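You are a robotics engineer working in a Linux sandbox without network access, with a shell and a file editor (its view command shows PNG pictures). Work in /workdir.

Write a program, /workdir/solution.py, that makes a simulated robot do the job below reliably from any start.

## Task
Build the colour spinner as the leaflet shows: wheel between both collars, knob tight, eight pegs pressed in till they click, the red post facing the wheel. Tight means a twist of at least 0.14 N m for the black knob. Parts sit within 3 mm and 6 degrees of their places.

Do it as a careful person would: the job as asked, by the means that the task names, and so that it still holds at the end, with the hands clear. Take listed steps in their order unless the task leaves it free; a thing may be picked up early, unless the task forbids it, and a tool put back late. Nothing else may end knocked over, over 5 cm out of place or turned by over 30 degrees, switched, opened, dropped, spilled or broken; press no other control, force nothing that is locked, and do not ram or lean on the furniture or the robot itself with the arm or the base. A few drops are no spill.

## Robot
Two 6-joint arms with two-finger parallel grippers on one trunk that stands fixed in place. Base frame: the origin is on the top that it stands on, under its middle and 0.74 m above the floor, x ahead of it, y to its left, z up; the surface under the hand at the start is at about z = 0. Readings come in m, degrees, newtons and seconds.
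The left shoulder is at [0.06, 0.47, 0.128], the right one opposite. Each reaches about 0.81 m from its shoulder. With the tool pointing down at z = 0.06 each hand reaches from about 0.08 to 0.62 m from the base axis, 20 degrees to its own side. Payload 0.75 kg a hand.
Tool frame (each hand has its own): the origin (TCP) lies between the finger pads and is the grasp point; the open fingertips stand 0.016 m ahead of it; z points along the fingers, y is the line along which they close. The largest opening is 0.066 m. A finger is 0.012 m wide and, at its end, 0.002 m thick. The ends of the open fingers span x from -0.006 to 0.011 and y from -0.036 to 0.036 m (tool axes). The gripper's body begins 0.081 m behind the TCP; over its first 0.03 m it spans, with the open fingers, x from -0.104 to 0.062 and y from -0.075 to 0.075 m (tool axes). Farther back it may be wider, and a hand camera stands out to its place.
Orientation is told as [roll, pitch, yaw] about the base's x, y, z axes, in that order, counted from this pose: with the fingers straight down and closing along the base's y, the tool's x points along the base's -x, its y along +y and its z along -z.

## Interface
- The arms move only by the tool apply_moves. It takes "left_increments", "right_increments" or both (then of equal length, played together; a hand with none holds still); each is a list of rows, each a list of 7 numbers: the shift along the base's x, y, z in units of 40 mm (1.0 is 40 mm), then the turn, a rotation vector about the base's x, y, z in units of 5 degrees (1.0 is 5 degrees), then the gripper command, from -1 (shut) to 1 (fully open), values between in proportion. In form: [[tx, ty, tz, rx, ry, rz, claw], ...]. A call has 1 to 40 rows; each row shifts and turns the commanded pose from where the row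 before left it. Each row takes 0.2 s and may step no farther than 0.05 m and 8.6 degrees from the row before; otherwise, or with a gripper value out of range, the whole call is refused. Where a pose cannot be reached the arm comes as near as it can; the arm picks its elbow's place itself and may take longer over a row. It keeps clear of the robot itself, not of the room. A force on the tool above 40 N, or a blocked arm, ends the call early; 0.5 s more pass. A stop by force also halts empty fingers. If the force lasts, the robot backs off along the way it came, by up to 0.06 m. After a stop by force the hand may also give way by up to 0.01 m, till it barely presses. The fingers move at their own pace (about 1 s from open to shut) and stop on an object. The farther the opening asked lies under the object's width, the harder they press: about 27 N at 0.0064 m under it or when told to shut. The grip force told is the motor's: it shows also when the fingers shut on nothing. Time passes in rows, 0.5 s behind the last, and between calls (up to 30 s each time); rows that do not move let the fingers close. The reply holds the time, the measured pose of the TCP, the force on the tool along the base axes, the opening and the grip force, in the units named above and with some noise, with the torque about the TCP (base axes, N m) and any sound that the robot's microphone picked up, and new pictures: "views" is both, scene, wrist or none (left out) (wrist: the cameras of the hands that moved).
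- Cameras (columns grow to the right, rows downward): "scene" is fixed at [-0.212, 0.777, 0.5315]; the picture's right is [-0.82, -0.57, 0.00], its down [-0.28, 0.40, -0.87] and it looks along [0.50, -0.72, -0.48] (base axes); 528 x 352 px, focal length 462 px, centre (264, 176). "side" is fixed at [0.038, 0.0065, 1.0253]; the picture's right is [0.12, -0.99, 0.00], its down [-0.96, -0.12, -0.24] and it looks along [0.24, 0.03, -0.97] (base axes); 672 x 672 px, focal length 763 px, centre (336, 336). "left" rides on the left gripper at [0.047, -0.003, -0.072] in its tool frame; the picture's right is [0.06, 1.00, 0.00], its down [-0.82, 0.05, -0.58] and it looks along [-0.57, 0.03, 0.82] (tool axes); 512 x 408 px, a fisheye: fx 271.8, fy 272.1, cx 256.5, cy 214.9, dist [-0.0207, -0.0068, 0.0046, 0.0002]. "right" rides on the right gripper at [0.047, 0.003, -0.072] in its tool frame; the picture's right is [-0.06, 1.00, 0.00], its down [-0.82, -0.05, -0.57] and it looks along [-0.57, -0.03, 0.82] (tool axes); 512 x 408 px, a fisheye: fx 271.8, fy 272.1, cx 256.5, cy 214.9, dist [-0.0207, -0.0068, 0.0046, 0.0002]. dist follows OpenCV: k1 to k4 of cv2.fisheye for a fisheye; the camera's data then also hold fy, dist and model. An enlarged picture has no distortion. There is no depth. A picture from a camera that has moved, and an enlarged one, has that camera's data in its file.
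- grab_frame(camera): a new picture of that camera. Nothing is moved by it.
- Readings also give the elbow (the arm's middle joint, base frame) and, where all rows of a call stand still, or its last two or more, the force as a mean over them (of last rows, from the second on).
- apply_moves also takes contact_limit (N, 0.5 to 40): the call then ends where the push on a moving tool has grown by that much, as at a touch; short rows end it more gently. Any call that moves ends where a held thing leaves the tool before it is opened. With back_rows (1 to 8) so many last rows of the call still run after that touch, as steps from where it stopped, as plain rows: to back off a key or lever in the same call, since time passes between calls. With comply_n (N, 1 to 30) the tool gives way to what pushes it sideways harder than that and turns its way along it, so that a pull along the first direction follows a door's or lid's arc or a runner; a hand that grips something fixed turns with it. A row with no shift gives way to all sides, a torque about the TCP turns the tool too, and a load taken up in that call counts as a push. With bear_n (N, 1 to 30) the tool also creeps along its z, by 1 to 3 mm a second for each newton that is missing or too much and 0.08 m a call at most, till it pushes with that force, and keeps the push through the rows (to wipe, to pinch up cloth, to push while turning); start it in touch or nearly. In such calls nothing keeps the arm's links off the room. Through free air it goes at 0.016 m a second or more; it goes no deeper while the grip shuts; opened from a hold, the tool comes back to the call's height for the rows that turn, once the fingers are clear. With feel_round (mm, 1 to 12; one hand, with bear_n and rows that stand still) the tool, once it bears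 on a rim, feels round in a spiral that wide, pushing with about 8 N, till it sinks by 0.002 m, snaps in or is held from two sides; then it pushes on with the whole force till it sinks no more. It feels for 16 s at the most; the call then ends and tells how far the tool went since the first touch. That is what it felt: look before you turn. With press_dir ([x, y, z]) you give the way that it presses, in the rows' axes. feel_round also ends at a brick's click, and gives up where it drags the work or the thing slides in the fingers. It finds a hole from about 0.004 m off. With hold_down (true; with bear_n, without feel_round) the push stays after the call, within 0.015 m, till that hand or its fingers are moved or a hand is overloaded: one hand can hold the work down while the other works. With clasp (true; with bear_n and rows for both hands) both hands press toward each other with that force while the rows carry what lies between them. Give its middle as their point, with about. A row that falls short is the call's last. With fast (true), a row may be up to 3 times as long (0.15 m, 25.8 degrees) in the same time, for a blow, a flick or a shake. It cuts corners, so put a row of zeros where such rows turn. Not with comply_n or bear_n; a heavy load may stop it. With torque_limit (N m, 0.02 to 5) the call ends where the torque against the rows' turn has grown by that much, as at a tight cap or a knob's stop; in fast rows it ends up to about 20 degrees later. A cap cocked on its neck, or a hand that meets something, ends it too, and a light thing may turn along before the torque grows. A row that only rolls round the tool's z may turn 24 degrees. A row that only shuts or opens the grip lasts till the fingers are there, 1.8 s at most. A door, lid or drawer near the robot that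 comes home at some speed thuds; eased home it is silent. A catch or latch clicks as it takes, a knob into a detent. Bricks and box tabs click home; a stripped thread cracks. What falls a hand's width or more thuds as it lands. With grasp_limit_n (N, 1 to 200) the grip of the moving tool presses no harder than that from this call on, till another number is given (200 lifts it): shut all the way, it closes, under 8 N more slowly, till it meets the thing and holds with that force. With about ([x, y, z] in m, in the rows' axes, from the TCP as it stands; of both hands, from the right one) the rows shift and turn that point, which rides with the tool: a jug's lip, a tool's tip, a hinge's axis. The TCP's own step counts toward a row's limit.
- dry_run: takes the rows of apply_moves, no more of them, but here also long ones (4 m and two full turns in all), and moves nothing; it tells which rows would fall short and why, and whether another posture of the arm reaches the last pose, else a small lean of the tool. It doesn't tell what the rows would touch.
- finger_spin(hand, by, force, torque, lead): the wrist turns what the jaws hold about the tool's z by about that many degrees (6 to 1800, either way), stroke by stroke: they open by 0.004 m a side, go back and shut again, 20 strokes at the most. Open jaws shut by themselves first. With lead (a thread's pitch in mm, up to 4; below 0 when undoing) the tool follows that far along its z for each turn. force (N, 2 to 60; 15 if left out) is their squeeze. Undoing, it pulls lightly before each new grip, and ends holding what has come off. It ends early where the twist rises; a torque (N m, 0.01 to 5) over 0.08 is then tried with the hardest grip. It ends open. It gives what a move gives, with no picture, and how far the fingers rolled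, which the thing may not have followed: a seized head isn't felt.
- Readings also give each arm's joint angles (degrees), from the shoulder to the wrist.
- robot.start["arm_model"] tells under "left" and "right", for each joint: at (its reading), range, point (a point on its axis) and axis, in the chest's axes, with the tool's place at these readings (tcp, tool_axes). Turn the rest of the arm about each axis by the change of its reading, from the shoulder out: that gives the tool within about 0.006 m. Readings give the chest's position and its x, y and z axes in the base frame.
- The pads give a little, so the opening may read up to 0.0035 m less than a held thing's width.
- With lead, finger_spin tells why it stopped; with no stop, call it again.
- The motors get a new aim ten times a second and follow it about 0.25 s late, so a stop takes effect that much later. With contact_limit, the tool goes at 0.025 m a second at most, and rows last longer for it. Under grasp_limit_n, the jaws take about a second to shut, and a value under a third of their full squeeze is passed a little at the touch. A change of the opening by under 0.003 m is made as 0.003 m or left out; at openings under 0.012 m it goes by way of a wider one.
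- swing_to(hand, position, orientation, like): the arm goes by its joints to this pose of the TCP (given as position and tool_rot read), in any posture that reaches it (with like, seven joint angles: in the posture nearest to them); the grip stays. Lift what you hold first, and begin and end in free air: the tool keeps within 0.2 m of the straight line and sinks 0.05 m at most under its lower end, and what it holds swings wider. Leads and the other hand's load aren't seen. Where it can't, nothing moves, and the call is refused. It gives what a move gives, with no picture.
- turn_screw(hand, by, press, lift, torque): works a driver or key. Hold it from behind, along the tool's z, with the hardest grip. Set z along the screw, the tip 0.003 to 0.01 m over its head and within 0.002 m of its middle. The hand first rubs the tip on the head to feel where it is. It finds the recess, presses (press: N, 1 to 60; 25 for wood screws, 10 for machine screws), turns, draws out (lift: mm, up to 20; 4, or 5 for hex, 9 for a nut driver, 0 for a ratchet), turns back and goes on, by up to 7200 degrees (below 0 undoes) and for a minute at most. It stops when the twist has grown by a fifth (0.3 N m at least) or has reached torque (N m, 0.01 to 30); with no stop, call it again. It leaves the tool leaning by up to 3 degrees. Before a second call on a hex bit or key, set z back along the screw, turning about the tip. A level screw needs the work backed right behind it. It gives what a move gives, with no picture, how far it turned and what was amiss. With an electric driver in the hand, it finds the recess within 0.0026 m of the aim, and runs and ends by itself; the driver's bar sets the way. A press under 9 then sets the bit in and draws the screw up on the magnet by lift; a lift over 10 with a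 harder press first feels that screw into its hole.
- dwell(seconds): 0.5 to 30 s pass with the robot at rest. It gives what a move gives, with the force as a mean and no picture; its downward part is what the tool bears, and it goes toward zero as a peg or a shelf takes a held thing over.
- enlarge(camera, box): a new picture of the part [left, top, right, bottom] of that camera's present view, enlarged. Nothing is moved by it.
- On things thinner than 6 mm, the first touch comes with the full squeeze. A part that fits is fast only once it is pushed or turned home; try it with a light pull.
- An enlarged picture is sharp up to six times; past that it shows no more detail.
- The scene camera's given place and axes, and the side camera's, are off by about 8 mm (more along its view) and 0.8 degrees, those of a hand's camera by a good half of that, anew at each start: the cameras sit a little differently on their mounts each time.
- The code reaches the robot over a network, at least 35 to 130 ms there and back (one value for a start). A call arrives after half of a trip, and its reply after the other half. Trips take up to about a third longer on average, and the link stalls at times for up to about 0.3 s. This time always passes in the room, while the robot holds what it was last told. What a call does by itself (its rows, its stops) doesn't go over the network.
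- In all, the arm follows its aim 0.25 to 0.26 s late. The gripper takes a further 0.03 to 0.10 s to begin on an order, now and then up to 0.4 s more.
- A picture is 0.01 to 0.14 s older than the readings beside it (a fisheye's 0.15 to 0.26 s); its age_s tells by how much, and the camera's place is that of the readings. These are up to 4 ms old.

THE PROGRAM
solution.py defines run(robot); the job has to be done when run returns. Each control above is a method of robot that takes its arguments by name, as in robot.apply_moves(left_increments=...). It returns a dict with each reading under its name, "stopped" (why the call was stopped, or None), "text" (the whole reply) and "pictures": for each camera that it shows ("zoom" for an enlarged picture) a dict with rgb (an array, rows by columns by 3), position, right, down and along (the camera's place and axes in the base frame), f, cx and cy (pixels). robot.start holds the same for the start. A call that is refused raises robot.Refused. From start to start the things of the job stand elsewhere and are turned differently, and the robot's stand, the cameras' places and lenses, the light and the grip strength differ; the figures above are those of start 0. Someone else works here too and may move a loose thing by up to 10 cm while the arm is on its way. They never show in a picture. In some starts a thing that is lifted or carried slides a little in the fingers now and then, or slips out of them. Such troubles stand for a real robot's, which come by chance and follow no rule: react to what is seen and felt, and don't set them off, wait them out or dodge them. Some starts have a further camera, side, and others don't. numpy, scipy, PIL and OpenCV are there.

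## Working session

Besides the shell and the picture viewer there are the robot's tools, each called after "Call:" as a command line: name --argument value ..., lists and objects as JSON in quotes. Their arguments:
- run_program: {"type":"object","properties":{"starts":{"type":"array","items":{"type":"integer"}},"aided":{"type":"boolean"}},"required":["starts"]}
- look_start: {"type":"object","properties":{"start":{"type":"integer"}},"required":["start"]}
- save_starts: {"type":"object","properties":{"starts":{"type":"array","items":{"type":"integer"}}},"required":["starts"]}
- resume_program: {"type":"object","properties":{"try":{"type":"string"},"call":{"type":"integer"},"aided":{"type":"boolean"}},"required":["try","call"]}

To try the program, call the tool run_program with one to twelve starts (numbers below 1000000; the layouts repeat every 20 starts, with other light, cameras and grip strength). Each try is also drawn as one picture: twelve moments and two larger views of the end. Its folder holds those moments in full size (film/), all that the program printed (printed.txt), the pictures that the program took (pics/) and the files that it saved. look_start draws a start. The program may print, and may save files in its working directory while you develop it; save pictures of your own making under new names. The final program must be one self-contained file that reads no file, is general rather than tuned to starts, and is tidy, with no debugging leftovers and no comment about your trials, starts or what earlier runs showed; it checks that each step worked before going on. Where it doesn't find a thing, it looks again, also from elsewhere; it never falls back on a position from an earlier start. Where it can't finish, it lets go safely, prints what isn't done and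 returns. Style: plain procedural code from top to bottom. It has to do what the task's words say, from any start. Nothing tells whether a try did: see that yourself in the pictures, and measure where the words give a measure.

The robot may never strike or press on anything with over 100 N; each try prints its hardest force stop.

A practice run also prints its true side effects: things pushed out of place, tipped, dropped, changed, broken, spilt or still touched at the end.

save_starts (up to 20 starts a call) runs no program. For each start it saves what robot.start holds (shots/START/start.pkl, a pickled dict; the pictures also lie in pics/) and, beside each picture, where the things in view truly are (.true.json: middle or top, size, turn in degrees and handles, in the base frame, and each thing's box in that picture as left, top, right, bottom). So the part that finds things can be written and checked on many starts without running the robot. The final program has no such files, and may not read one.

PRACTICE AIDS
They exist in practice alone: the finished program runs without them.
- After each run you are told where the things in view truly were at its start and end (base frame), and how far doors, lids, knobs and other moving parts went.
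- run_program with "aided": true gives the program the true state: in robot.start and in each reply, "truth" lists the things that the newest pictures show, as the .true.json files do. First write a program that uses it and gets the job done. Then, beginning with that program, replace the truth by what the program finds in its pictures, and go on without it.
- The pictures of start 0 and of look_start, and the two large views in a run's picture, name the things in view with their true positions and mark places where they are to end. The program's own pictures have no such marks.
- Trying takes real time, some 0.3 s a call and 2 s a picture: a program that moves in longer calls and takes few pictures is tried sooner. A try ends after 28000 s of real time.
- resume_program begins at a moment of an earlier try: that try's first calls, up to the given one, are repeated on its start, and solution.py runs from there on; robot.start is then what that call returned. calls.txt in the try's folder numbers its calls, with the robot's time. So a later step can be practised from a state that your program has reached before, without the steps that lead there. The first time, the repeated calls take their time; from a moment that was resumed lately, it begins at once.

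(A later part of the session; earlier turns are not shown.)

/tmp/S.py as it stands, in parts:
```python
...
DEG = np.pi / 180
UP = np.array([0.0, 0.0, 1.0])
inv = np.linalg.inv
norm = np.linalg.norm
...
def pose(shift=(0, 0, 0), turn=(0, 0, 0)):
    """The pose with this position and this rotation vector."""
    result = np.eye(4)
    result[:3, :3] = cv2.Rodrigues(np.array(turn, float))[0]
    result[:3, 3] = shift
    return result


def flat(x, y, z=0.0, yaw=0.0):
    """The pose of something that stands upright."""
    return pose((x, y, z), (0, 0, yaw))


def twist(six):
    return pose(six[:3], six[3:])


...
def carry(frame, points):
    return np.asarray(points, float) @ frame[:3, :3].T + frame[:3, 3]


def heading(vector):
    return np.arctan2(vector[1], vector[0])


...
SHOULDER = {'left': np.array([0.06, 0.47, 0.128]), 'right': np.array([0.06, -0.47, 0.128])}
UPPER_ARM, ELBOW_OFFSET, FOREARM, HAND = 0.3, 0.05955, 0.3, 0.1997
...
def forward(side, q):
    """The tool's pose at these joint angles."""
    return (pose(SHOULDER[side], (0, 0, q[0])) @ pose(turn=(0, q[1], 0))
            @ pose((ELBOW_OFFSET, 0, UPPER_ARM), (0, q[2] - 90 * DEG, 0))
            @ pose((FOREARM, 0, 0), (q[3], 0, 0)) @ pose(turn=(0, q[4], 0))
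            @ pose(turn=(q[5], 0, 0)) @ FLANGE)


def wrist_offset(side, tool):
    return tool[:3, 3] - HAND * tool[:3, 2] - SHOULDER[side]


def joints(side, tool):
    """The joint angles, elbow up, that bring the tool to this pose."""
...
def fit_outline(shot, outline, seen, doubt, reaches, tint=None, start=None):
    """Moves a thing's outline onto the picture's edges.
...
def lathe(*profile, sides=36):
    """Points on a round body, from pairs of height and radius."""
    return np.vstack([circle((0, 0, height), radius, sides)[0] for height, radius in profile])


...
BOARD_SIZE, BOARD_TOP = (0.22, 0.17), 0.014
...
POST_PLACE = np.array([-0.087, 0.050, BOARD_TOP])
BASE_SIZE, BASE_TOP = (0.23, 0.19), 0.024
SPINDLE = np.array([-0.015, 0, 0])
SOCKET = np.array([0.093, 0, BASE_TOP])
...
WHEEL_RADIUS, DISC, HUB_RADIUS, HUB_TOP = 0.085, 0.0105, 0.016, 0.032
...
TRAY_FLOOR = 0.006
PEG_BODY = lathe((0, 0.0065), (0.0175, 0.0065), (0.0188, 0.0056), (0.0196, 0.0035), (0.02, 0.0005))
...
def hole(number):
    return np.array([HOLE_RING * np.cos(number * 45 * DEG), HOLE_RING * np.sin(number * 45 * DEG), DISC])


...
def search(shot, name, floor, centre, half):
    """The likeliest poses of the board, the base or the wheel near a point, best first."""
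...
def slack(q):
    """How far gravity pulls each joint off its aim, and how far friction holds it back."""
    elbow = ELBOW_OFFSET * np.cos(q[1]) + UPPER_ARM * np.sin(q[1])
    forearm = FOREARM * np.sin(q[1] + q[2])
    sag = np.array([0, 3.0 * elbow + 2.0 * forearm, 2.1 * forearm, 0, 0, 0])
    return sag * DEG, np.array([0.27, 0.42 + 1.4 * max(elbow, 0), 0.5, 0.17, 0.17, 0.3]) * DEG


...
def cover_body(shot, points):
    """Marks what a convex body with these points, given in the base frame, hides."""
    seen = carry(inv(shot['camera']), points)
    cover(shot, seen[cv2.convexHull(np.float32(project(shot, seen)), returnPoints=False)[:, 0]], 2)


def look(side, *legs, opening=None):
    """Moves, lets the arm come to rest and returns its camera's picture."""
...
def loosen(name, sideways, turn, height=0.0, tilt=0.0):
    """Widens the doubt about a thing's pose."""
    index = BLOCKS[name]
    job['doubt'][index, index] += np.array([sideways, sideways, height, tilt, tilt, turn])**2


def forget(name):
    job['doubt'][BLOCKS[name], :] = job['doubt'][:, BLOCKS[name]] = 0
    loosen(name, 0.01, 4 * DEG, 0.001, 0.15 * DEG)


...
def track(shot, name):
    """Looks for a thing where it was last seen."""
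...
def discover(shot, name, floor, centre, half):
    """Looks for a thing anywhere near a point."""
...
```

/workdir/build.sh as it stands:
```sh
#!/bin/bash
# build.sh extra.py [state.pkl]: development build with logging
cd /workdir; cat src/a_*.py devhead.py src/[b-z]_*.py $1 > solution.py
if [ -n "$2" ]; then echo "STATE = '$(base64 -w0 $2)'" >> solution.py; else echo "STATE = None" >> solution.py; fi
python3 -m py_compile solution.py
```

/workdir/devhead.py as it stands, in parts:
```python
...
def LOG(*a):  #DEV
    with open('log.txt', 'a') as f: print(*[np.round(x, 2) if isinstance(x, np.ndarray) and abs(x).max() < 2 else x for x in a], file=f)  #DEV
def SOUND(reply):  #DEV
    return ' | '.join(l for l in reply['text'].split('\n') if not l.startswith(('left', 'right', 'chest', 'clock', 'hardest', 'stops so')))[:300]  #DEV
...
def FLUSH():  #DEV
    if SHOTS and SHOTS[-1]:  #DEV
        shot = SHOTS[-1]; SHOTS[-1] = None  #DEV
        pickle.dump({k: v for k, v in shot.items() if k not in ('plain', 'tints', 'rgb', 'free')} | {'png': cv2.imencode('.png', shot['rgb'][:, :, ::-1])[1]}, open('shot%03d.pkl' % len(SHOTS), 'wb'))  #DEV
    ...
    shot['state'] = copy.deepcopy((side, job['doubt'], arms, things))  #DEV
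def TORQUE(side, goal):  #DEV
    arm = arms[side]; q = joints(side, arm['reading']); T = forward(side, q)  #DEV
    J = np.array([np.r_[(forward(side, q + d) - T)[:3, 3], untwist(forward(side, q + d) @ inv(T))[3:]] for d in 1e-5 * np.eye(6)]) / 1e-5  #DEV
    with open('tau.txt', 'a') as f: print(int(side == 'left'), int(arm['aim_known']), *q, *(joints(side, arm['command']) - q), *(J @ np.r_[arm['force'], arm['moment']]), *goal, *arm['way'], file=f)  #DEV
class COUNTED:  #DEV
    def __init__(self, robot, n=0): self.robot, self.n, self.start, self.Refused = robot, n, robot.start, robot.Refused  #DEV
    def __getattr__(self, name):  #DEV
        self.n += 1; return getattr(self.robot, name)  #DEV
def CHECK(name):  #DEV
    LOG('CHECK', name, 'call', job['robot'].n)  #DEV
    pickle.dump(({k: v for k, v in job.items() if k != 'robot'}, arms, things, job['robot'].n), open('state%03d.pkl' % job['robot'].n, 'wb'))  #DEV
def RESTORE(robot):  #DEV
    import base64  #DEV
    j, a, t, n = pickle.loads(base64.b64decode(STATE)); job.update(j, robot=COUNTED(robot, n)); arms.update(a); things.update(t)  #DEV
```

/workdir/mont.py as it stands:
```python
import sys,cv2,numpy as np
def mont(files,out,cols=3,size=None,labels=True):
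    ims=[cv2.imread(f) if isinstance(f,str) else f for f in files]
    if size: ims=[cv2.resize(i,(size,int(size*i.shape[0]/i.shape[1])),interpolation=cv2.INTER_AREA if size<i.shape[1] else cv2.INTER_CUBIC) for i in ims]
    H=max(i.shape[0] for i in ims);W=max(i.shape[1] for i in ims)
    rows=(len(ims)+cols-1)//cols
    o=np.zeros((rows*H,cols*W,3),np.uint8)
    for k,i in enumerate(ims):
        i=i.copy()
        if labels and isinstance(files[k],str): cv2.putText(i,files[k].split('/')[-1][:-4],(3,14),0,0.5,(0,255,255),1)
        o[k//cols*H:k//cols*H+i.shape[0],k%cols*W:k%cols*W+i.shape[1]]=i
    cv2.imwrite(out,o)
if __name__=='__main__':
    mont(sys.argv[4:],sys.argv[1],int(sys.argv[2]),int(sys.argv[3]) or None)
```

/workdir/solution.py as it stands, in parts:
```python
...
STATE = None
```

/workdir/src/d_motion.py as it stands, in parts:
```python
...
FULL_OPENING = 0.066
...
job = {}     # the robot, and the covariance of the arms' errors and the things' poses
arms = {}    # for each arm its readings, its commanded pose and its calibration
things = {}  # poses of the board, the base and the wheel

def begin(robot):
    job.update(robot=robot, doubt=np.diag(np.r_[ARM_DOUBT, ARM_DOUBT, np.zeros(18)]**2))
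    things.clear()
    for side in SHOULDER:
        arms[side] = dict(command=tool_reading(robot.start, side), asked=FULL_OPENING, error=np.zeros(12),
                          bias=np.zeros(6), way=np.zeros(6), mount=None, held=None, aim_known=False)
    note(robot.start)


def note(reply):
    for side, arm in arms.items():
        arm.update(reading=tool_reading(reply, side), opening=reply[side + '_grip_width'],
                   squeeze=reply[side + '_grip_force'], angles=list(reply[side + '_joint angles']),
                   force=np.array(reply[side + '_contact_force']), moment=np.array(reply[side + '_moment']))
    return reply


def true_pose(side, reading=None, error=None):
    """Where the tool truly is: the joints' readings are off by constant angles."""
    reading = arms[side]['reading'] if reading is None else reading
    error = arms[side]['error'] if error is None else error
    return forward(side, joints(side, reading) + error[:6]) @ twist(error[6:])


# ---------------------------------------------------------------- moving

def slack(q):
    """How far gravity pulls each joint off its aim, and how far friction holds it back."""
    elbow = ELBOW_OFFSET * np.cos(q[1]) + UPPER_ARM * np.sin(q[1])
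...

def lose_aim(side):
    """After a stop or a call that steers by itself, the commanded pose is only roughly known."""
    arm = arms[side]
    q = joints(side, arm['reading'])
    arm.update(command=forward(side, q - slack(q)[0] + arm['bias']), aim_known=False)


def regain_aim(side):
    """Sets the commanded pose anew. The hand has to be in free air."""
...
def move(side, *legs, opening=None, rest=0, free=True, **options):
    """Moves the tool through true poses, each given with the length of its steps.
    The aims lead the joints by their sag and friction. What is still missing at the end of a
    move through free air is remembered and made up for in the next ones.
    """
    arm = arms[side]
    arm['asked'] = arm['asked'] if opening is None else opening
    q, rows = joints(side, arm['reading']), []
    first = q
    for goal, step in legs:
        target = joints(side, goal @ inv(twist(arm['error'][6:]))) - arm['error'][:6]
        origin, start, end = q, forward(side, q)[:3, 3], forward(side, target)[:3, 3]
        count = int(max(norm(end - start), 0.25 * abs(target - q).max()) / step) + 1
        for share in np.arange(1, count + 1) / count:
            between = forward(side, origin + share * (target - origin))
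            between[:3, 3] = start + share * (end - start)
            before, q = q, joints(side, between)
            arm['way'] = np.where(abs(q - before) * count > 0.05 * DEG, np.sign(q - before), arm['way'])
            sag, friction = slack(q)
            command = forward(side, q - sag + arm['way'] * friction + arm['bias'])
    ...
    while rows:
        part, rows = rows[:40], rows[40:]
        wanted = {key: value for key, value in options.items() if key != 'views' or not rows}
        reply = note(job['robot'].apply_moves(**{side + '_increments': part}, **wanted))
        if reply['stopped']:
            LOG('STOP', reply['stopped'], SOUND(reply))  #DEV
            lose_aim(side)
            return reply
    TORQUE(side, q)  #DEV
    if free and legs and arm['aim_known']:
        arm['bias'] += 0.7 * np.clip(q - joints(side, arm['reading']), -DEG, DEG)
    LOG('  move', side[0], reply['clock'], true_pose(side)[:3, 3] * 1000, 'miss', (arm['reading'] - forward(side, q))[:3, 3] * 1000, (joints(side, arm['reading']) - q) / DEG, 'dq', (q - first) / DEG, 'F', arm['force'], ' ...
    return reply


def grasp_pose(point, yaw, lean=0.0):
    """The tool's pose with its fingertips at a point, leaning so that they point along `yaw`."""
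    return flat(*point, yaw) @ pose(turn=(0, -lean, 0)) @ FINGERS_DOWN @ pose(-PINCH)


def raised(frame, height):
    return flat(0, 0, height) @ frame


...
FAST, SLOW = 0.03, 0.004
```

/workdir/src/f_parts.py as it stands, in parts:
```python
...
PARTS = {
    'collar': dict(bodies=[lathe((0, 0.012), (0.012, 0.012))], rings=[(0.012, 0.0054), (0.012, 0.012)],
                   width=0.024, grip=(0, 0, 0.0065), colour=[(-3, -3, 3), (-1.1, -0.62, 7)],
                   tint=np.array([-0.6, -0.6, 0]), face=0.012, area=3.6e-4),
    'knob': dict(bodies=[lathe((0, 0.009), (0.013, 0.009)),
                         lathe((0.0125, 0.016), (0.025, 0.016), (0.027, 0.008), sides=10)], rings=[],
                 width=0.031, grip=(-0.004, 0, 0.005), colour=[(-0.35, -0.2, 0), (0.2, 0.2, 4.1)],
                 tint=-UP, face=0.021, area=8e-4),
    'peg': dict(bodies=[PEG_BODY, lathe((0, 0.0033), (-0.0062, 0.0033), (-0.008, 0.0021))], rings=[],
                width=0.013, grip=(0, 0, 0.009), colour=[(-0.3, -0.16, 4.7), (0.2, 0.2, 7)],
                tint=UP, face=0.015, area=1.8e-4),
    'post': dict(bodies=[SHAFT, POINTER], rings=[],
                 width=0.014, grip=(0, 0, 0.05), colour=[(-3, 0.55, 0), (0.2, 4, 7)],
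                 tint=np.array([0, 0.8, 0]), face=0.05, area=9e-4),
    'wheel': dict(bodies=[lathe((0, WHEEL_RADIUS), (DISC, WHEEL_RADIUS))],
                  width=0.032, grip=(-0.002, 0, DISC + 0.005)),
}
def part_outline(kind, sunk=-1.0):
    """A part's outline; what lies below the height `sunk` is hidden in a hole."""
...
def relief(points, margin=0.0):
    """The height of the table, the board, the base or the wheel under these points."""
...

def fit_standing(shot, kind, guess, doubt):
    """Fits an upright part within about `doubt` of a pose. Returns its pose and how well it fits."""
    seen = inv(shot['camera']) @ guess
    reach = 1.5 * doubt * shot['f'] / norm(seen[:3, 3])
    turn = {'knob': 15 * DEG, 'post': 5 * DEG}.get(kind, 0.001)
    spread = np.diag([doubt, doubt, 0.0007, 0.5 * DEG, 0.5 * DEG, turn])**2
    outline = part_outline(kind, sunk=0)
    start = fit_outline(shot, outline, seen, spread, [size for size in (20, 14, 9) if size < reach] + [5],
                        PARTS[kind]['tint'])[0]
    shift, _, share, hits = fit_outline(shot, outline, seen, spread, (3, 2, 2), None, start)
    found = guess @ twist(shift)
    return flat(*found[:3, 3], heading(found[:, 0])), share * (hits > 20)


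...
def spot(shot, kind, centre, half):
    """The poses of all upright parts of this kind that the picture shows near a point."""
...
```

```bash
cd /workdir && python3 - <<'EOF'
import re
for l in open('runs/012_start0/log.txt'):
    if 'lean' in l and 'dyaw' in l: print('\n'+l.strip(),end=':  ')
    elif l.startswith('  y'):
        m=re.search(r'short: row ([\d, ]+)',l)
        if not m: print(l.split()[1],'ok',end=' | '); continue
        R=[int(v) for v in m.group(1).replace(',',' ').split()]; ok=[k for k in range(1,25) if k not in R]
        print(l.split()[1],'x %.2f..%.2f'%(0.29-0.01*max(ok),0.29-0.01*min(ok)) if ok else 'none',end=' | ')
EOF
```

```text
right lean 0 dyaw 0 z 0.005:  -0.15 x 0.14..0.28 | -0.1 x 0.15..0.28 | -0.05 x 0.16..0.28 | 0 x 0.17..0.28 | 0.05 x 0.18..0.28 | 0.1 x 0.20..0.23 | 
right lean 0 dyaw 0 z 0.11:  -0.15 x 0.14..0.28 | -0.1 x 0.15..0.28 | -0.05 x 0.16..0.28 | 0 x 0.17..0.28 | 0.05 x 0.18..0.28 | 0.1 none | 
right lean 30 dyaw 0 z 0.005:  -0.15 x 0.14..0.28 | -0.1 x 0.15..0.28 | -0.05 x 0.16..0.28 | 0 x 0.17..0.28 | 0.05 x 0.18..0.28 | 0.1 x 0.20..0.28 | 
right lean 30 dyaw 0 z 0.11:  -0.15 x 0.14..0.28 | -0.1 x 0.15..0.28 | -0.05 x 0.16..0.28 | 0 x 0.17..0.28 | 0.05 x 0.18..0.28 | 0.1 x 0.19..0.28 | 
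right lean 0 dyaw -60 z 0.005:  -0.15 x 0.13..0.28 | -0.1 x 0.15..0.28 | -0.05 x 0.16..0.28 | 0 x 0.17..0.28 | 0.05 x 0.18..0.28 | 0.1 x 0.19..0.24 | 
right lean 0 dyaw -60 z 0.11:  -0.15 x 0.13..0.28 | -0.1 x 0.15..0.28 | -0.05 x 0.16..0.28 | 0 x 0.17..0.28 | 0.05 x 0.18..0.28 | 0.1 none | 
right lean 0 dyaw 60 z 0.005:  -0.15 x 0.14..0.28 | -0.1 x 0.15..0.28 | -0.05 x 0.16..0.28 | 0 x 0.18..0.28 | 0.05 x 0.19..0.28 | 0.1 x 0.20..0.24 | 
right lean 0 dyaw 60 z 0.11:  -0.15 x 0.14..0.28 | -0.1 x 0.15..0.28 | -0.05 x 0.16..0.28 | 0 x 0.18..0.28 | 0.05 x 0.19..0.28 | 0.1 none | 
left lean 0 dyaw 0 z 0.005:  -0.15 x 0.14..0.28 | -0.1 x 0.15..0.28 | -0.05 x 0.16..0.28 | 0 x 0.17..0.28 | 0.05 x 0.18..0.28 | 0.1 x 0.20..0.23 | 
left lean 0 dyaw 0 z 0.11:  -0.15 x 0.14..0.28 | -0.1 x 0.15..0.28 | -0.05 x 0.16..0.28 | 0 x 0.17..0.28 | 0.05 x 0.18..0.28 | 0.1 none | 
left lean 30 dyaw 0 z 0.005:  -0.15 x 0.14..0.28 | -0.1 x 0.15..0.28 | -0.05 x 0.16..0.28 | 0 x 0.17..0.28 | 0.05 x 0.18..0.28 | 0.1 x 0.20..0.28 | 
left lean 30 dyaw 0 z 0.11:  -0.15 x 0.14..0.28 | -0.1 x 0.15..0.28 | -0.05 x 0.16..0.28 | 0 x 0.17..0.28 | 0.05 x 0.18..0.28 | 0.1 x 0.20..0.28 | 
left lean 0 dyaw -60 z 0.005:  -0.15 x 0.13..0.28 | -0.1 x 0.15..0.28 | -0.05 x 0.16..0.28 | 0 x 0.17..0.28 | 0.05 x 0.18..0.28 | 0.1 x 0.19..0.24 | 
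left lean 0 dyaw -60 z 0.11:  -0.15 x 0.13..0.28 | -0.1 x 0.15..0.28 | -0.05 x 0.16..0.28 | 0 x 0.17..0.28 | 0.05 x 0.18..0.28 | 0.1 none | 
left lean 0 dyaw 60 z 0.005:  -0.15 x 0.14..0.28 | -0.1 x 0.15..0.28 | -0.05 x 0.16..0.28 | 0 x 0.18..0.28 | 0.05 x 0.19..0.28 | 0.1 x 0.20..0.24 | 
left lean 0 dyaw 60 z 0.11:  -0.15 x 0.14..0.28 | -0.1 x 0.15..0.28 | -0.05 x 0.16..0.28 | 0 x 0.18..0.28 | 0.05 x 0.19..0.28 | 0.1 none | 
```

```bash
cd /workdir && cat > t20.py <<'EOF'
from dev import *
for st in (0,9):
  D=np.loadtxt(f'runs/011_start{st}/tau.txt')
  for side in (0,1):
    d=D[(D[:,0]==side)&(D[:,1]==1)]; q,lag,tau,goal,way=d[:,2:8],d[:,8:14],d[:,14:20],d[:,20:26],d[:,26:32]
    bad=np.where(abs(q-goal).max(1)>4*DEG)[0]; n=bad[0] if len(bad) else len(d)
    q,lag,tau,goal,way=[a[:n] for a in (q,lag,tau,goal,way)]
    sag=np.array([slack(x)[0] for x in q])
    print('start',st,'side',side,n)
    for j in range(6):
        A=np.c_[tau[:,j],np.ones(n)]
        if j in(1,2): A=np.c_[A,sag[:,j]/DEG]
        c=np.linalg.lstsq(A,lag[:,j]/DEG,rcond=None)[0]; r=lag[:,j]/DEG-A@c
        print('  j',j+1,'coef',c,'rms %.2f'%r.std(),'of %.2f'%(lag[:,j]/DEG).std(),'tau sd %.2f'%tau[:,j].std())
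EOF
python3 t20.py
```

```text
start 0 side 0 37
  j 1 coef [-0.24 -0.12] rms 0.26 of 0.27 tau sd 0.32
  j 2 coef [-0.26 -0.61 -0.26] rms 0.52 of 0.58 tau sd 1.00
  j 3 coef [-0.38  0.03 -0.78] rms 0.32 of 0.45 tau sd 0.82
  j 4 coef [0.13 0.12] rms 0.18 of 0.18 tau sd 0.16
  j 5 coef [ 0.18 -0.16] rms 0.24 of 0.25 tau sd 0.39
  j 6 coef [-3.02 -0.11] rms 0.24 of 0.26 tau sd 0.03
start 0 side 1 21
  j 1 coef [-0.38 -0.28] rms 0.36 of 0.38 tau sd 0.26
  j 2 coef [-0.41 -1.13  0.63] rms 0.47 of 0.50 tau sd 0.37
  j 3 coef [-0.77  2.28 -4.95] rms 0.34 of 0.62 tau sd 0.61
  j 4 coef [-0.21  0.08] rms 0.18 of 0.18 tau sd 0.13
  j 5 coef [0.35 0.04] rms 0.27 of 0.30 tau sd 0.37
  j 6 coef [-6.8  -0.21] rms 0.30 of 0.41 tau sd 0.04
start 9 side 0 34
  j 1 coef [ 0.21 -0.11] rms 0.23 of 0.23 tau sd 0.26
  j 2 coef [-0.31 -0.35 -0.55] rms 0.58 of 0.65 tau sd 0.86
  j 3 coef [-0.39  0.6  -1.93] rms 0.31 of 0.46 tau sd 0.76
  j 4 coef [0.69 0.06] rms 0.27 of 0.28 tau sd 0.10
  j 5 coef [-0.09 -0.12] rms 0.32 of 0.32 tau sd 0.45
  j 6 coef [-4.63  0.04] rms 0.35 of 0.38 tau sd 0.03
start 9 side 1 23
  j 1 coef [-0.54  0.23] rms 0.30 of 0.34 tau sd 0.30
  j 2 coef [-0.24 -0.52 -0.11] rms 0.45 of 0.46 tau sd 0.48
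  j 3 coef [-0.48 -0.44  0.32] rms 0.45 of 0.54 tau sd 0.63
  j 4 coef [ 0.31 -0.18] rms 0.18 of 0.19 tau sd 0.14
  j 5 coef [ 0.01 -0.52] rms 0.41 of 0.41 tau sd 0.36
  j 6 coef [-2.21  0.37] rms 0.25 of 0.26 tau sd 0.04
```

```bash
cd /workdir && python3 - <<'EOF'
p='src/d_motion.py'; s=open(p).read()
s=s.replace('''def begin(robot):''','''class Trouble(Exception):
    """Something did not go as planned."""


def require(condition, otherwise):
    if not condition:
        raise Trouble(otherwise)


def begin(robot):''')
s=s.replace('''    arm = arms[side]
    q = joints(side, arm['reading'])
    arm.update(command=forward(side, q - slack(q)[0] + arm['bias']), aim_known=False)
''','''    arms[side].update(command=arms[side]['reading'], aim_known=False)
''')
s=s.replace('''    if free and legs and arm['aim_known']:
        arm['bias'] += 0.7 * np.clip(q - joints(side, arm['reading']), -DEG, DEG)
''','''    if free and legs and arm['aim_known']:
        if norm((arm['reading'] - forward(side, q))[:3, 3]) > 0.025:
            LOG('SHORT', reply['text'])  #DEV
            lose_aim(side)
            raise Trouble(f'the {side} arm fell short')
        arm['bias'] += 0.7 * np.clip(q - joints(side, arm['reading']), -DEG, DEG)
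''')
s=s.replace('''            lose_aim(side)
            return reply
''','''            lose_aim(side)
            require(not free, f'the {side} arm was stopped')
            return reply
''')
s=s.replace("    TORQUE(side, q)  #DEV\n","")
s=s.replace('''        target = joints(side, goal @ inv(twist(arm['error'][6:]))) - arm['error'][:6]
''','''        target = wanted_joints(side, goal)
''')
s=s.replace('''

# ---------------------------------------------------------------- moving
''','''

def wanted_joints(side, tool):
    """The readings of the joints when the tool is truly at this pose."""
    error = arms[side]['error']
    return joints(side, tool @ inv(twist(error[6:]))) - error[:6]


# ---------------------------------------------------------------- moving
''')
open(p,'w').write(s)
s=open('devhead.py').read(); s=s[:s.index('def TORQUE')]+s[s.index('class COUNTED'):]
s+='''def TRUTH(side, name):  #DEV
    if 'truth' in job['robot'].start:  #DEV
        for t in job['robot'].grab_frame(camera=side).get('truth', []):  #DEV
            if name in t['name'] and (name != 'peg' or t['centre'][2] > 0.03): LOG('   TRUTH', t['name'], t['centre'], t['yaw'], t['tilt'])  #DEV
'''
open('devhead.py','w').write(s)
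p='src/f_parts.py'; s=open(p).read()
s=s.replace("width=0.013, grip","lean=25, width=0.013, grip").replace("width=0.024, grip","lean=20, width=0.024, grip").replace("width=0.031, grip","lean=0, width=0.031, grip").replace("width=0.014, grip","lean=20, width=0.014, grip").replace("width=0.032, grip","lean=0, width=0.032, grip")
s=s.replace('''def fit_standing''','''def support(point):
    """Which of the big things lies under a point, if any."""
    height = relief(point)
    return next((name for name, top in (('wheel', DISC), ('base', BASE_TOP), ('board', BOARD_TOP))
                 if abs(things[name][2, 3] + top - height) < 1e-6), None)


def fit_standing''')
s=s.replace("def fit_standing(shot, kind, guess, doubt):","def fit_standing(shot, kind, guess, doubt, rise=0.0007):").replace("np.diag([doubt, doubt, 0.0007,","np.diag([doubt, doubt, rise,")
open(p,'w').write(s)
EOF
cat > src/g_hands.py <<'EOF'


# ---------------------------------------------------------------- choosing how to reach

TRAVEL = 0.115   # fingertips and what they carry pass everything at this height
SPREAD = 0.018   # how much wider than a part the fingers open for it
PARKED = {'left': (0.36, 0.38, 0.18), 'right': (0.36, -0.32, 0.18)}


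def other(side):
    return 'left' if side == 'right' else 'right'


def azimuth(side, point):
    return heading(point[:2] - SHOULDER[side][:2])


def ease(side, tool):
    """How well the arm can take a pose: 1 is easy, and below 0 it is at a limit."""
    q, span = wanted_joints(side, tool), norm(wrist_offset(side, tool))
    inward = q[0] * (1 if side == 'right' else -1)
    elbow_inward = (ELBOW_OFFSET * np.cos(q[1]) + UPPER_ARM * np.sin(q[1])) * np.sin(inward)
    roll, bend, spin = abs(q[3:] / DEG)
    return min(1, (76 - inward / DEG) / 3, (elbow_inward + 0.035) / 0.025, (0.596 - span) / 0.025, (span - 0.17) / 0.05,
               (bend - 15) / 20, (122 - bend) / 10, (85 - roll) / 20, (168 - spin) / 15) - roll / 400 - spin / 1500


def viewpoint(side, point, nearest=-1):
    """How well, and from which pose, the hand's camera can look at a point."""
    options = []
    for back, lean in ((-0.04, 0), (0.03, 10), (0.1, 20), (0.17, 25)):
        for yaw in np.arange(-90, 91, 15) * DEG:
            tool = grasp_pose(carry(flat(*point[:2], 0.17, yaw), (-back, 0, 0)), yaw, lean * DEG)
            if back >= nearest:
                options.append((ease(side, tool) - 3 * back - 0.1 * abs(yaw), tool))
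    return max(options, key=lambda option: option[0])


def hand_points(opening):
    """Points on the fingers, the gripper's body and its camera, in the tool's frame."""
    levels = np.arange(-80, 17, 4)
    low, high, inner, outer = (np.interp(levels, [-81, -45, -10, 16], marks) for marks in (
        [-31, -23, -10, -1], [28, 26, 14, 9], [8, 6, 2.6, 0], [45, 29, 13.4, 2]))
    finger = np.vstack([np.c_[low + share * (high - low), y, levels] for share in (0, 0.5, 1) for y in (inner, outer)])
    finger = finger / 1000 + [0, opening / 2, 0]
    body = [(x, y, -0.081) for x in np.linspace(-0.104, 0.062, 12) for y in np.linspace(-0.075, 0.075, 11)]
    camera = [(x, y, -0.062) for x in (0.04, 0.055, 0.07) for y in (-0.02, 0, 0.02)]
    return np.vstack([finger, finger * [1, -1, 1], body, camera])


def obstacles(point):
    """Upright cylinders, as x, y, radius and top, round everything but what stands at this point."""
    found = [(0, 0, 0.06, 1), (*carry(things['base'], SPINDLE)[:2], 0.016, 0.108)]
    standing = [(kind, frame) for kind, frames in job['loose'].items() for frame in frames]
    standing += [('peg', things['wheel'] @ flat(*hole(k))) for k in job['pegs']]
    for kind, frame in standing:
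        for body in PARTS[kind]['bodies'] * int(norm(frame[:2, 3] - point[:2]) > 0.008):
            points = carry(frame, body)
            middle = (points.max(0) + points.min(0))[:2] / 2
            found.append((*middle, norm(points[:, :2] - middle, axis=1).max(), points[:, 2].max()))
    return np.array([each for each in found if norm(each[:2] - point[:2]) > 0.008])


def merit(side, tool, hand, around):
    """How well the hand can come down to a pose between the things around it."""
    reach = min(ease(side, tool), ease(side, raised(tool, max(TRAVEL - tool[2, 3], 0.02))))
    if reach < -1:
        return reach - 10
    points = carry(tool, hand)
    beside = norm(points[:, None, :2] - around[:, :2], axis=2) - around[:, 2]
    room = np.maximum(beside, points[:, 2:] - around[:, 3]).min()
    above = (points[:, 2] - relief(points, 0.003)).min()
    return reach + min(0, room / 0.008 - 1, above / 0.002 - 1)


def grasp(kind, part, yaw, lean):
    """The tool's pose on an upright part."""
    return grasp_pose(part[:3, 3] + carry(flat(0, 0, 0, yaw), PARTS[kind]['grip']), yaw, lean)


def grasps(kind, part, leans=range(0, 46, 5)):
    """For each hand, lean and way round of holding an upright part, the best merit and its yaw."""
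    hand, around, best = hand_points(PARTS[kind]['width'] + SPREAD), obstacles(part[:3, 3]), {}
    for side in arms:
        if kind == 'post':
            ways_round = [[heading(part[:, 0])], [heading(-part[:, 0])]]
        else:
            ways_round = [azimuth(side, part[:3, 3]) + np.arange(-75, 76, 15) * DEG]
        for lean in leans:
            for k, yaws in enumerate(ways_round):
                best[side, lean, k] = max((merit(side, grasp(kind, part, yaw, lean * DEG), hand, around), yaw) for yaw in yaws)
    return best


def best_way(kind, taking, putting):
    """The best way to hold a part, given the grasps where it is taken and where it is put."""
    ways = []
    for key in putting:
        merits = taking[key][0], putting[key][0]
        ways.append(dict(side=key[0], lean=key[1] * DEG, yaw=taking[key][1], end=putting[key][1], merit=min(merits),
                         worth=min(merits) + 0.2 * max(merits) - abs(key[1] - PARTS[kind]['lean']) / 500))
    return max(ways, key=lambda way: way['worth'])


# ---------------------------------------------------------------- getting about and keeping track

def route(side, goal):
    """The legs that bring the tool over everything to a pose."""
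    held, start = arms[side]['held'], true_pose(side)
    height = TRAVEL + 0.016 + (0 if held is None else held['hang'])
    if norm(goal[:2, 3] - start[:2, 3]) < 0.012:
        return [(goal, FAST)]
    legs = [(raised(frame, height - frame[2, 3]), FAST) for frame in (start, goal) if frame[2, 3] < height]
    return legs + [(goal, FAST)]


def settle(goal):
    """The legs that end at a pose always from the same side, so that friction acts alike."""
    start = raised(goal, 0.012)
    start[:3, 3] += 0.005 * goal[:3, 1]
    return [(start, 0.01), (goal, SLOW)]


def park(side):
    goal = grasp_pose(PARKED[side], 0)
    if norm((goal - true_pose(side))[:3, 3]) > 0.02:
        move(side, *route(side, goal))


def view(point, side=None, nearest=-1):
    """Looks at a point from above, with the hand that gets there best."""
    if side is None:
        side = max(arms, key=lambda side: viewpoint(side, point)[0] - 2 * (arms[side]['held'] is not None))
    park(other(side))
    opening = FULL_OPENING if arms[side]['held'] is None else None
    return look(side, *route(side, viewpoint(side, point, nearest)[1]), opening=opening)


def mounted():
    """Whether the wheel is on the spindle."""
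    return norm(things['wheel'][:3, 3] - carry(things['base'], WHEEL_SEAT[:3, 3])) < 0.006


def follow(shot, name):
    """Keeps up with the board, the base or the wheel, which may have shifted a little."""
    hiding = [carry(held_pose(side), body) for side, arm in arms.items() if arm['held']
              for body in PARTS[arm['held']['kind']]['bodies']]
    if name == 'base' and mounted():
        hiding += [carry(things['wheel'], body) for body in PARTS['wheel']['bodies']]
    if name == 'wheel':
        hiding += [carry(things['wheel'], body) for body in [STACK] + [PEG_BODY + hole(k) for k in job['pegs']]]
    uncovered = shot['free']
    for points in hiding:
        cover_body(shot, points)
    loosen(name, 0.0007, *((4 * DEG, 0.0002, 0.2 * DEG) if name == 'wheel' else (0.2 * DEG,)))
    found = track(shot, name)
    shot['free'] = uncovered
    return found


def locate(name, side=None):
    """Makes sure where the board, the base or the wheel is. Returns the picture that shows it."""
    last = things[name][:3, 3].copy()
    for aside in ((0, 0), (0, -0.1), (0, 0.1), (0.08, 0), (-0.08, 0)):
        shot = view(last[:2] + aside, side)
        if follow(shot, name) or discover(shot, name, last[2], last, 0.14):
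            return shot
    raise Trouble(f'the {name} is not to be found')


def in_place(kind, frame):
    """Whether a part at this pose is one of those that are already fitted."""
    if norm(frame[:2, 3] - carry(things['base'], SPINDLE)[:2]) < 0.022:
        return True
    return kind == 'peg' and any(norm((frame[:3, 3] - carry(things['wheel'], hole(k)))[:2]) < 0.012 for k in job['pegs'])


def find(kind):
    """The poses of the loose parts of this kind, looked for first where one was last."""
    for name in [job['left on'].pop(kind, 'board'), 'board', 'base']:
        shot = locate(name)
        job['loose'] = {each: [frame for frame in spot(shot, each, things[name][:3, 3], 0.16) if not in_place(each, frame)]
                        for each in ('collar', 'knob', 'peg', 'post')}
        if job['loose'][kind]:
            return job['loose'][kind]
    raise Trouble(f'no loose {kind} is to be found')


# ---------------------------------------------------------------- taking and putting

def held_pose(side):
    return true_pose(side) @ arms[side]['held']['pose']


def holding(side):
    arm = arms[side]
    return arm['held'] is not None and abs(arm['opening'] + 0.0015 - PARTS[arm['held']['kind']]['width']) < 0.004


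def see_held(shot, side):
    """Measures how the part sits in the fingers."""
    held = arms[side]['held']
    require(holding(side), f'the {held["kind"]} is not in the fingers')
    outline, seen = part_outline(held['kind']), inv(shot['camera']) @ held_pose(side)
    doubt = np.diag([0.002, 0.0007, 0.002, 1 * DEG, 3 * DEG, 5 * DEG if held['kind'] == 'knob' else 0.01])**2
    if held['kind'] == 'wheel':
        doubt = np.diag([0.002, 0.002, 0.002, 2 * DEG, 2 * DEG, 3 * DEG])**2
    fits = [fit_outline(shot, outline, seen, doubt, reaches) for reaches in ((3, 2, 2), (12, 8, 5, 3, 2))]
    shift, _, share, _ = max(fits, key=lambda fit: fit[3])
    if share > 0.5:
        held['pose'] = held['pose'] @ twist(shift)
    LOG('   held', held['kind'], '%.2f' % share, shift[:3] * 1000, shift[3:] / DEG, 'in tool', held['pose'][:3, 3] * 1000, 'world', held_pose(side)[:3, 3] * 1000, held_pose(side)[:2, 2] / DEG)  #DEV
    require(share > 0.5, f'the {held["kind"]} is not seen in the fingers')


def refit(shot, kind, part, doubt):
    """A standing part's pose in a new picture."""
    if kind == 'wheel':
        require(follow(shot, 'wheel'), 'the wheel is not where it was')
        return things['wheel']
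    name = support(part[:3, 3])
    if name:
        place = inv(things[name]) @ part
        follow(shot, name)
        part = things[name] @ place
    part, share = fit_standing(shot, kind, part, doubt)
    LOG('   refit', kind, part[:3, 3] * 1000, '%.2f' % share)  #DEV
    require(share > 0.55, f'the {kind} is not where it was')
    return part


def pick(kind, part, way):
    """Takes a standing part and lifts it a little."""
    side, shape = way['side'], PARTS[kind]
    arm, turn = arms[side], way['yaw'] - heading(part[:, 0])
    LOG('PICK', kind, side, *['%s %.0f' % (k, way[k] / DEG) for k in ('lean', 'yaw', 'end')], '%.2f' % way['merit'])  #DEV

    def goal():
        return grasp(kind, part, heading(part[:, 0]) + turn, way['lean'])

    top = HUB_TOP if kind == 'wheel' else max(body[:, 2].max() for body in shape['bodies'])
    over = top - shape['grip'][2] + 0.012
    park(other(side))
    shot = look(side, *route(side, raised(goal(), over + 0.02)), (raised(goal(), over), SLOW), opening=shape['width'] + SPREAD)
    part = refit(shot, kind, part, 0.005)
    for _ in range(3):
        shot = look(side, (raised(goal(), over), 0.008), (goal(), SLOW))
        part = refit(shot, kind, part, 0.002)
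        LOG('   pick miss', (inv(goal()) @ true_pose(side))[:3, 3] * 1000)  #DEV
        if norm((goal() - true_pose(side))[:3, 3]) < 0.002:
            break
    move(side, opening=0, rest=5)
    if kind in ('collar', 'peg'):
        part = flat(*part[:3, 3], way['yaw'])
    arm['held'] = dict(kind=kind, pose=inv(true_pose(side)) @ part, hang=shape['grip'][2] + 0.01, way=way)
    arm['held']['pose'][1, 3] = 0
    require(holding(side), f'the fingers missed the {kind}')
    see_held(look(side, (raised(true_pose(side), 0.03), SLOW)), side)


def bearing(side, target):
    """The tool's pose that sets the held part upright at a target."""
    held = arms[side]['held']
    tool = inv(held['pose'])
    turn = heading(target[:, 0]) if held['kind'] == 'post' else held['way']['end'] + 90 * DEG - heading(tool[:, 1])
    return flat(*target[:3, 3], turn) @ tool


def hover(side, anchor, place, height, tolerance, watcher=None):
    """Holds the part over its place on the anchor. Returns the tool's pose that puts it there."""
    def goal():
        return bearing(side, things[anchor] @ place)

    move(side, *route(side, raised(goal(), height + 0.025)), (raised(goal(), height + 0.012), SLOW))
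    for count in range(6):
        legs = settle(raised(goal(), height))
        if watcher:
            move(side, *legs)
        shot = look(watcher) if watcher else look(side, *legs)
        require(holding(side), f'the {arms[side]["held"]["kind"]} has left the fingers')
        require(follow(shot, anchor), f'the {anchor} is not where it was')
        see_held(shot, side)
        miss = held_pose(side)[:3, 3] - (things[anchor] @ place)[:3, 3] - height * UP
        LOG('   hover miss', miss * 1000)  #DEV
        if norm(miss[:2]) < tolerance * (1 + count / 4):
            break
    return goal()


def bear(side, force, rows=5, **options):
    """Lets the tool sink until it presses with this force."""
    reply = note(job['robot'].apply_moves(**{side + '_increments': [[0, 0, 0, 0, 0, 0, -1]] * rows},
                                          bear_n=force, press_dir=[0, 0, -1], **options))
    lose_aim(side)
    LOG('  BEAR', force, reply['clock'], true_pose(side)[:3, 3] * 1000, 'part', held_pose(side)[:3, 3] * 1000, arms[side]['force'], SOUND(reply))  #DEV
    return reply


def lower(side, goal, heights):
    """Lowers the tool by stages to a pose, feeling for the way wherever the part is held up."""
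    for height in heights:
        if true_pose(side)[2, 3] - goal[2, 3] > height + 0.002:
            move(side, (raised(goal, height), SLOW), free=False)
        if true_pose(side)[2, 3] - goal[2, 3] > height + 0.004:
            bear(side, 5, feel_round=3)
            goal = raised(true_pose(side), goal[2, 3] - true_pose(side)[2, 3])
    return true_pose(side)[2, 3] - goal[2, 3]


def let_go(side, rise=0.05):
    """Opens the fingers, lifts the hand and returns its picture."""
    arm = arms[side]
    move(side, opening=min(arm['opening'] + SPREAD, FULL_OPENING), rest=4)
    arm['held'] = None
    shot = look(side, (raised(true_pose(side), rise), 0.008))
    regain_aim(side)
    return shot
EOF
cat > src/h_steps.py <<'EOF'


# ---------------------------------------------------------------- the steps

COLLAR_SEAT, WHEEL_SEAT = flat(*SPINDLE[:2], BASE_TOP), flat(*SPINDLE[:2], BASE_TOP + 0.012)
TOP_COLLAR_SEAT, KNOB_SEAT = flat(0, 0, HUB_TOP), flat(0, 0, HUB_TOP + 0.012)
POST_SEAT = flat(*SOCKET, np.pi)
STACK = lathe((DISC, HUB_RADIUS), (0.071, HUB_RADIUS))
SPINDLE_SHOULDER = 0.080


def survey():
    """Finds the board, the wheel and the base, and sees each from three sides to calibrate the arms."""
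    for side, name, floor, centre in (('right', 'board', 0, (0.31, -0.17)), ('left', 'wheel', TRAY_FLOOR, (0.33, 0.36)),
                                      ('left', 'base', 0, (0.31, 0.12))):
        for aside in ((0, 0), (0, -0.09), (0, 0.07), (0.06, 0)):
            point = np.add(centre, aside)
            shot = look(side, (grasp_pose((*point, 0.27), 0, -6 * DEG), FAST), opening=FULL_OPENING)
            if shot and discover(shot, name, floor, point, 0.2):
                break
        require(name in things, f'the {name} is not to be found')
        point = things[name][:3, 3]
        for turn, lean, height in ((-35, 10, 0.16), (45, 15, 0.14)):
            yaw = turn * DEG + 0.5 * azimuth(side, point)
            tool = grasp_pose(carry(flat(*point, yaw), (0.01, 0, height)), yaw, lean * DEG * (name != 'base'))
            loosen(name, 0.0003, 0.1 * DEG)
            track(look(side, (tool, FAST)), name)


def relays(kind):
    """Places where a part can be set down to be taken anew, each with the thing that it is on."""
    if kind == 'post':
        return [('board', flat(*POST_PLACE, k * 90 * DEG)) for k in range(4)]
    if mounted():
        return [('wheel', flat(0, 0, DISC, (k + 0.5) * 45 * DEG) @ flat(0.054, 0)) for k in (1, 2, 3, 6, 7)]
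    return [('base', flat(*SPINDLE[:2], BASE_TOP, k * 60 * DEG) @ flat(0.06, 0)) for k in range(1, 6)]


def put_down(side, anchor, place):
    """Stands the held part on a place from where it can be taken again."""
    kind = arms[side]['held']['kind']
    if kind == 'post':
        lower(side, hover(side, anchor, place, 0.017, 0.0007), [0.004, 0])
    else:
        move(side, (hover(side, anchor, place, 0.012, 0.003), SLOW), free=False)
    let_go(side)
    job['left on'][kind] = anchor


def fetch(kind, anchor, place, leans=range(0, 46, 5)):
    """Gets a part into the hand that can bring it to its place. Returns that hand."""
    for side, arm in arms.items():
        if arm['held']:
            return side
    for _ in range(2):
        part = things['wheel'] if kind == 'wheel' else min(find(kind), key=lambda frame: norm(frame[:3, 3] - SHOULDER['right']))
        taking, putting = grasps(kind, part), grasps(kind, things[anchor] @ place, leans)
        way, detours = best_way(kind, taking, putting), []
        if way['merit'] < 0.4 and kind != 'wheel':
            for relay in relays(kind):
                between = grasps(kind, things[relay[0]] @ relay[1])
                first, second = best_way(kind, taking, between), best_way(kind, between, putting)
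                detours.append((min(first['merit'], second['merit']), first, relay))
        best = max(detours, key=lambda detour: detour[0], default=(-np.inf,))
        if best[0] < way['merit'] + 0.1:
            require(way['merit'] > -0.1, f'the {kind} is out of reach')
            pick(kind, part, way)
            return way['side']
        require(best[0] > -0.1, f'the {kind} is out of reach')
        pick(kind, part, best[1])
        put_down(best[1]['side'], *best[2])
    raise Trouble(f'the {kind} is still out of reach')


def thread_on(side, anchor, place, watcher=None):
    """Slides the held collar or wheel down the spindle to its place."""
    to_shoulder = things['base'][2, 3] + SPINDLE_SHOULDER - (things[anchor] @ place)[2, 3]
    goal = hover(side, anchor, place, to_shoulder + 0.018, 0.0008, watcher)
    left = lower(side, goal, [to_shoulder - 0.006, 0.001])
    require(left < to_shoulder - 0.003, 'the part does not go over the spindle')


def is_seated(shot, kind, anchor, place):
    target = things[anchor] @ place
    found, share = fit_standing(shot, kind, target, 0.001, 0.002)
    LOG('   seated', kind, (found - target)[:3, 3] * 1000, '%.2f' % share)  #DEV
    return share > 0.5 and norm((found - target)[:3, 3]) < 0.0025


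def add_collar(anchor, place):
    locate(anchor, 'right')
    side = fetch('collar', anchor, place)
    thread_on(side, anchor, place)
    shot = let_go(side)
    require(follow(shot, anchor) and is_seated(shot, 'collar', anchor, place), 'the collar is not seated')


def add_wheel():
    locate('base', 'left')
    side = fetch('wheel', 'base', WHEEL_SEAT, [0])
    watcher = other(side)
    move(watcher, *route(watcher, viewpoint(watcher, carry(things['base'], SPINDLE), 0.15)[1]), opening=FULL_OPENING)
    thread_on(side, 'base', WHEEL_SEAT, watcher)
    things['wheel'] = flat(*(things['base'] @ WHEEL_SEAT)[:3, 3], heading(held_pose(side)[:, 0]))
    forget('wheel')
    shot = let_go(side, 0.09)
    require(follow(shot, 'wheel') and follow(shot, 'base') and mounted(), 'the wheel is not seated')


def set_knob():
    side = fetch('knob', 'wheel', KNOB_SEAT, [0])
    goal = hover(side, 'wheel', KNOB_SEAT, 0.018, 0.0005)
    for height in (0.011, 0.008, 0.005):
        move(side, (raised(goal, height), SLOW), free=False)
    see_held(look(side), side); TRUTH(side, 'knob')


def screw():
    side = 'left' if arms['left']['held'] else 'right'; arm = arms[side]
    z = held_pose(side)[2, 3] - 0.001
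    def at(yaw, z): return grasp('knob', flat(*things['wheel'][:2, 3], z), azimuth(side, things['wheel'][:3, 3]) + yaw * DEG, 0)
    yaw = heading(true_pose(side)[:, 1]) / DEG - 90 - azimuth(side, things['wheel'][:3, 3]) / DEG
    for k in range(13):
        for a in np.arange(yaw - 48, -150, -48):
            r = move(side, (at(a, z), 0.03), free=False, torque_limit=0.15)
            if r['stopped']: break
        if r['stopped']: break
        move(side, opening=0.042, rest=3); arm['held'] = None
        yaw = 144; z = max(z - 0.0008, 0.0805)
        shot = look(side, (at(0, z), 0.035)); follow(shot, 'wheel'); f = fit_standing(shot, 'knob', flat(*things['wheel'][:2, 3], z), 0.001, 0.002); LOG('knob', f[0][:3, 3] * 1000, f[1]); TRUTH(side, 'knob')
        move(side, (at(yaw, z), 0.035)); move(side, opening=0, rest=3)
    move(side, rest=3); TRUTH(side, 'base')
    for a in range(8):
        r = note(job['robot'].apply_moves(**{side + '_increments': [[0, 0, 0, 0, 0, -0.2, -1]] + [[0] * 6 + [-1]] * 2})); LOG('twist', arm['angles'][-1], arm['moment'], SOUND(r))
    TRUTH(side, 'base'); TRUTH(side, 'knob'); lose_aim(side)
    shot = let_go(side); follow(shot, 'wheel'); follow(shot, 'base')
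    is_seated(shot, 'knob', 'wheel', KNOB_SEAT)


def add_peg():
    locate('wheel', 'right')
    k = min(set(range(8)) - set(job['pegs']), key=lambda k: norm(carry(things['wheel'], hole(k)) - SHOULDER['right'])); place = flat(*hole(k))
    side = fetch('peg', 'wheel', place)
    goal = hover(side, 'wheel', place, 0.014, 0.0006)
    move(side, (raised(goal, 0.002), SLOW), free=False)
    for force in (8, 12, 16, 20, 25):
        if 'click' in bear(side, force, 15)['text']: break
    TRUTH(side, 'peg')
    job['pegs'].append(k)
    shot = let_go(side); follow(shot, 'wheel'); is_seated(shot, 'peg', 'wheel', place)


def add_post():
    side = fetch('post', 'base', POST_SEAT)
    goal = hover(side, 'base', POST_SEAT, 0.017, 0.0006)
    lower(side, goal, [0.004, 0]); bear(side, 8, 15); bear(side, 16, 15)
    shot = let_go(side); TRUTH(side, 'post'); follow(shot, 'base'); is_seated(shot, 'post', 'base', POST_SEAT); park(side)


def run(robot):
    try: go(robot)
    finally: FLUSH()

def go(robot):
    if STATE: RESTORE(robot)
    else:
        begin(COUNTED(robot)); job.update({'step': 0, 'pegs': [], 'loose': {}, 'left on': {}})
        regain_aim('left'); regain_aim('right')
    steps = [survey, lambda: add_collar('base', COLLAR_SEAT), add_wheel, lambda: add_collar('wheel', TOP_COLLAR_SEAT), set_knob, screw] + [add_peg] * 2 + [add_post]
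    for job['step'] in range(job['step'], len(steps)):
        CHECK(job['step'])
        try: steps[job['step']]()
        except Trouble as e: print('trouble', job['step'], e); return
EOF
./build.sh ""
```

```text
(no output)
```

Call:
run_program --starts '[0,9]' --aided true

```text
start 0: the program ran to its end; ended at 80 s after 28 calls; force stops 0; side effects: none; picture: runs/013_start0/film.png
truly, at the start (base frame, m): spindle base middle [0.295, 0.139, 0.046], turned -93.0 degrees; brass collar middle [0.34, -0.103, 0.02], turned -90.0 degrees; colour wheel middle [0.321, 0.407, 0.022], turned -99.0 degrees; brass collar middle [0.34, -0.157, 0.02], turned -90.0 degrees; red marker post middle [0.358, -0.046, 0.045], turned -180.0 degrees; black knob middle [0.352, -0.219, 0.028], turned -45.0 degrees; white peg middle [0.28, -0.065, 0.02], turned -90.0 degrees; white peg middle [0.28, -0.11, 0.02], turned -90.0 degrees; white peg middle [0.28, -0.155, 0.02], turned -90.0 degrees; white peg middle [0.28, -0.2, 0.02], turned -90.0 degrees; white peg middle [0.232, -0.065, 0.02], turned -90.0 degrees; white peg middle [0.232, -0.11, 0.02], turned -90.0 degrees; white peg middle [0.232, -0.155, 0.02], turned -90.0 degrees; white peg middle [0.232, -0.2, 0.02], turned -90.0 degrees; peg board middle [0.29, -0.133, 0.007], turned -90.0 degrees; colour spinner leaflet middle [0.586, 0.203, 0.133], turned -84.0 degrees
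truly, at the end (base frame, m): spindle base middle [0.296, 0.142, 0.046], turned -93.0 degrees; brass collar middle [0.34, -0.103, 0.02], turned -90.0 degrees; colour wheel middle [0.321, 0.407, 0.022], turned -99.0 degrees; brass collar middle [0.297, 0.157, 0.03], turned 0.0 degrees; red marker post middle [0.358, -0.046, 0.045], turned -180.0 degrees; black knob middle [0.352, -0.219, 0.028], turned -45.0 degrees; white peg middle [0.28, -0.065, 0.02], turned -90.0 degrees; white peg middle [0.28, -0.11, 0.02], turned -90.0 degrees; white peg middle [0.28, -0.155, 0.02], turned -90.0 degrees; white peg middle [0.28, -0.2, 0.02], turned -90.0 degrees; white peg middle [0.232, -0.065, 0.02], turned -90.0 degrees; white peg middle [0.232, -0.11, 0.02], turned -90.0 degrees; white peg middle [0.232, -0.155, 0.02], turned -90.0 degrees; white peg middle [0.232, -0.2, 0.02], turned -90.0 degrees; wheel tray middle [0.321, 0.407, 0.007], turned -99.0 degrees; colour spinner leaflet middle [0.586, 0.203, 0.133], turned -84.0 degrees
trouble 1 the collar is not seated

start 9: the program ran to its end; ended at 616 s after 242 calls; force stops 0; side effects: spin post is still touched; picture: runs/013_start9/film.png
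truly, at the start (base frame, m): spindle base middle [0.312, 0.131, 0.046], turned 173.0 degrees; brass collar middle [0.34, -0.103, 0.02], turned -90.0 degrees; colour wheel middle [0.341, 0.408, 0.022], turned -96.0 degrees; brass collar middle [0.34, -0.157, 0.02], turned -90.0 degrees; red marker post middle [0.358, -0.046, 0.045], turned -180.0 degrees; black knob middle [0.321, -0.224, 0.028], turned -63.0 degrees; white peg middle [0.28, -0.065, 0.02], turned -90.0 degrees; white peg middle [0.28, -0.11, 0.02], turned -90.0 degrees; white peg middle [0.28, -0.155, 0.02], turned -90.0 degrees; white peg middle [0.28, -0.2, 0.02], turned -90.0 degrees; white peg middle [0.232, -0.065, 0.02], turned -90.0 degrees; white peg middle [0.232, -0.11, 0.02], turned -90.0 degrees; white peg middle [0.232, -0.155, 0.02], turned -90.0 degrees; white peg middle [0.232, -0.2, 0.02], turned -90.0 degrees; peg board middle [0.29, -0.133, 0.007], turned -90.0 degrees; colour spinner leaflet middle [0.574, 0.249, 0.133], turned -91.0 degrees
truly, at the end (base frame, m): spindle base middle [0.317, 0.151, 0.046], turned 142.0 degrees; brass collar middle [0.329, 0.142, 0.074], turned -171.0 degrees; colour wheel middle [0.329, 0.142, 0.052], turned -166.0 degrees; brass collar middle [0.329, 0.142, 0.03], turned -60.0 degrees; red marker post middle [0.24, 0.14, 0.071], turned 172.0 degrees; black knob middle [0.329, 0.142, 0.095], turned 10.0 degrees; white peg middle [0.28, -0.066, 0.02], turned -90.0 degrees; white peg middle [0.28, -0.111, 0.02], turned -90.0 degrees; white peg middle [0.346, 0.075, 0.052], turned -68.0 degrees; white peg middle [0.271, -0.015, 0.013], turned -178.0 degrees; white peg middle [0.232, -0.066, 0.02], turned -90.0 degrees; white peg middle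 [0.232, -0.111, 0.02], turned -90.0 degrees; white peg middle [0.232, -0.156, 0.02], turned -90.0 degrees; white peg middle [0.232, -0.201, 0.02], turned -90.0 degrees; peg board middle [0.29, -0.133, 0.007], turned -90.0 degrees; wheel tray middle [0.341, 0.408, 0.007], turned -96.0 degrees
trouble 8 the base is not where it was
```

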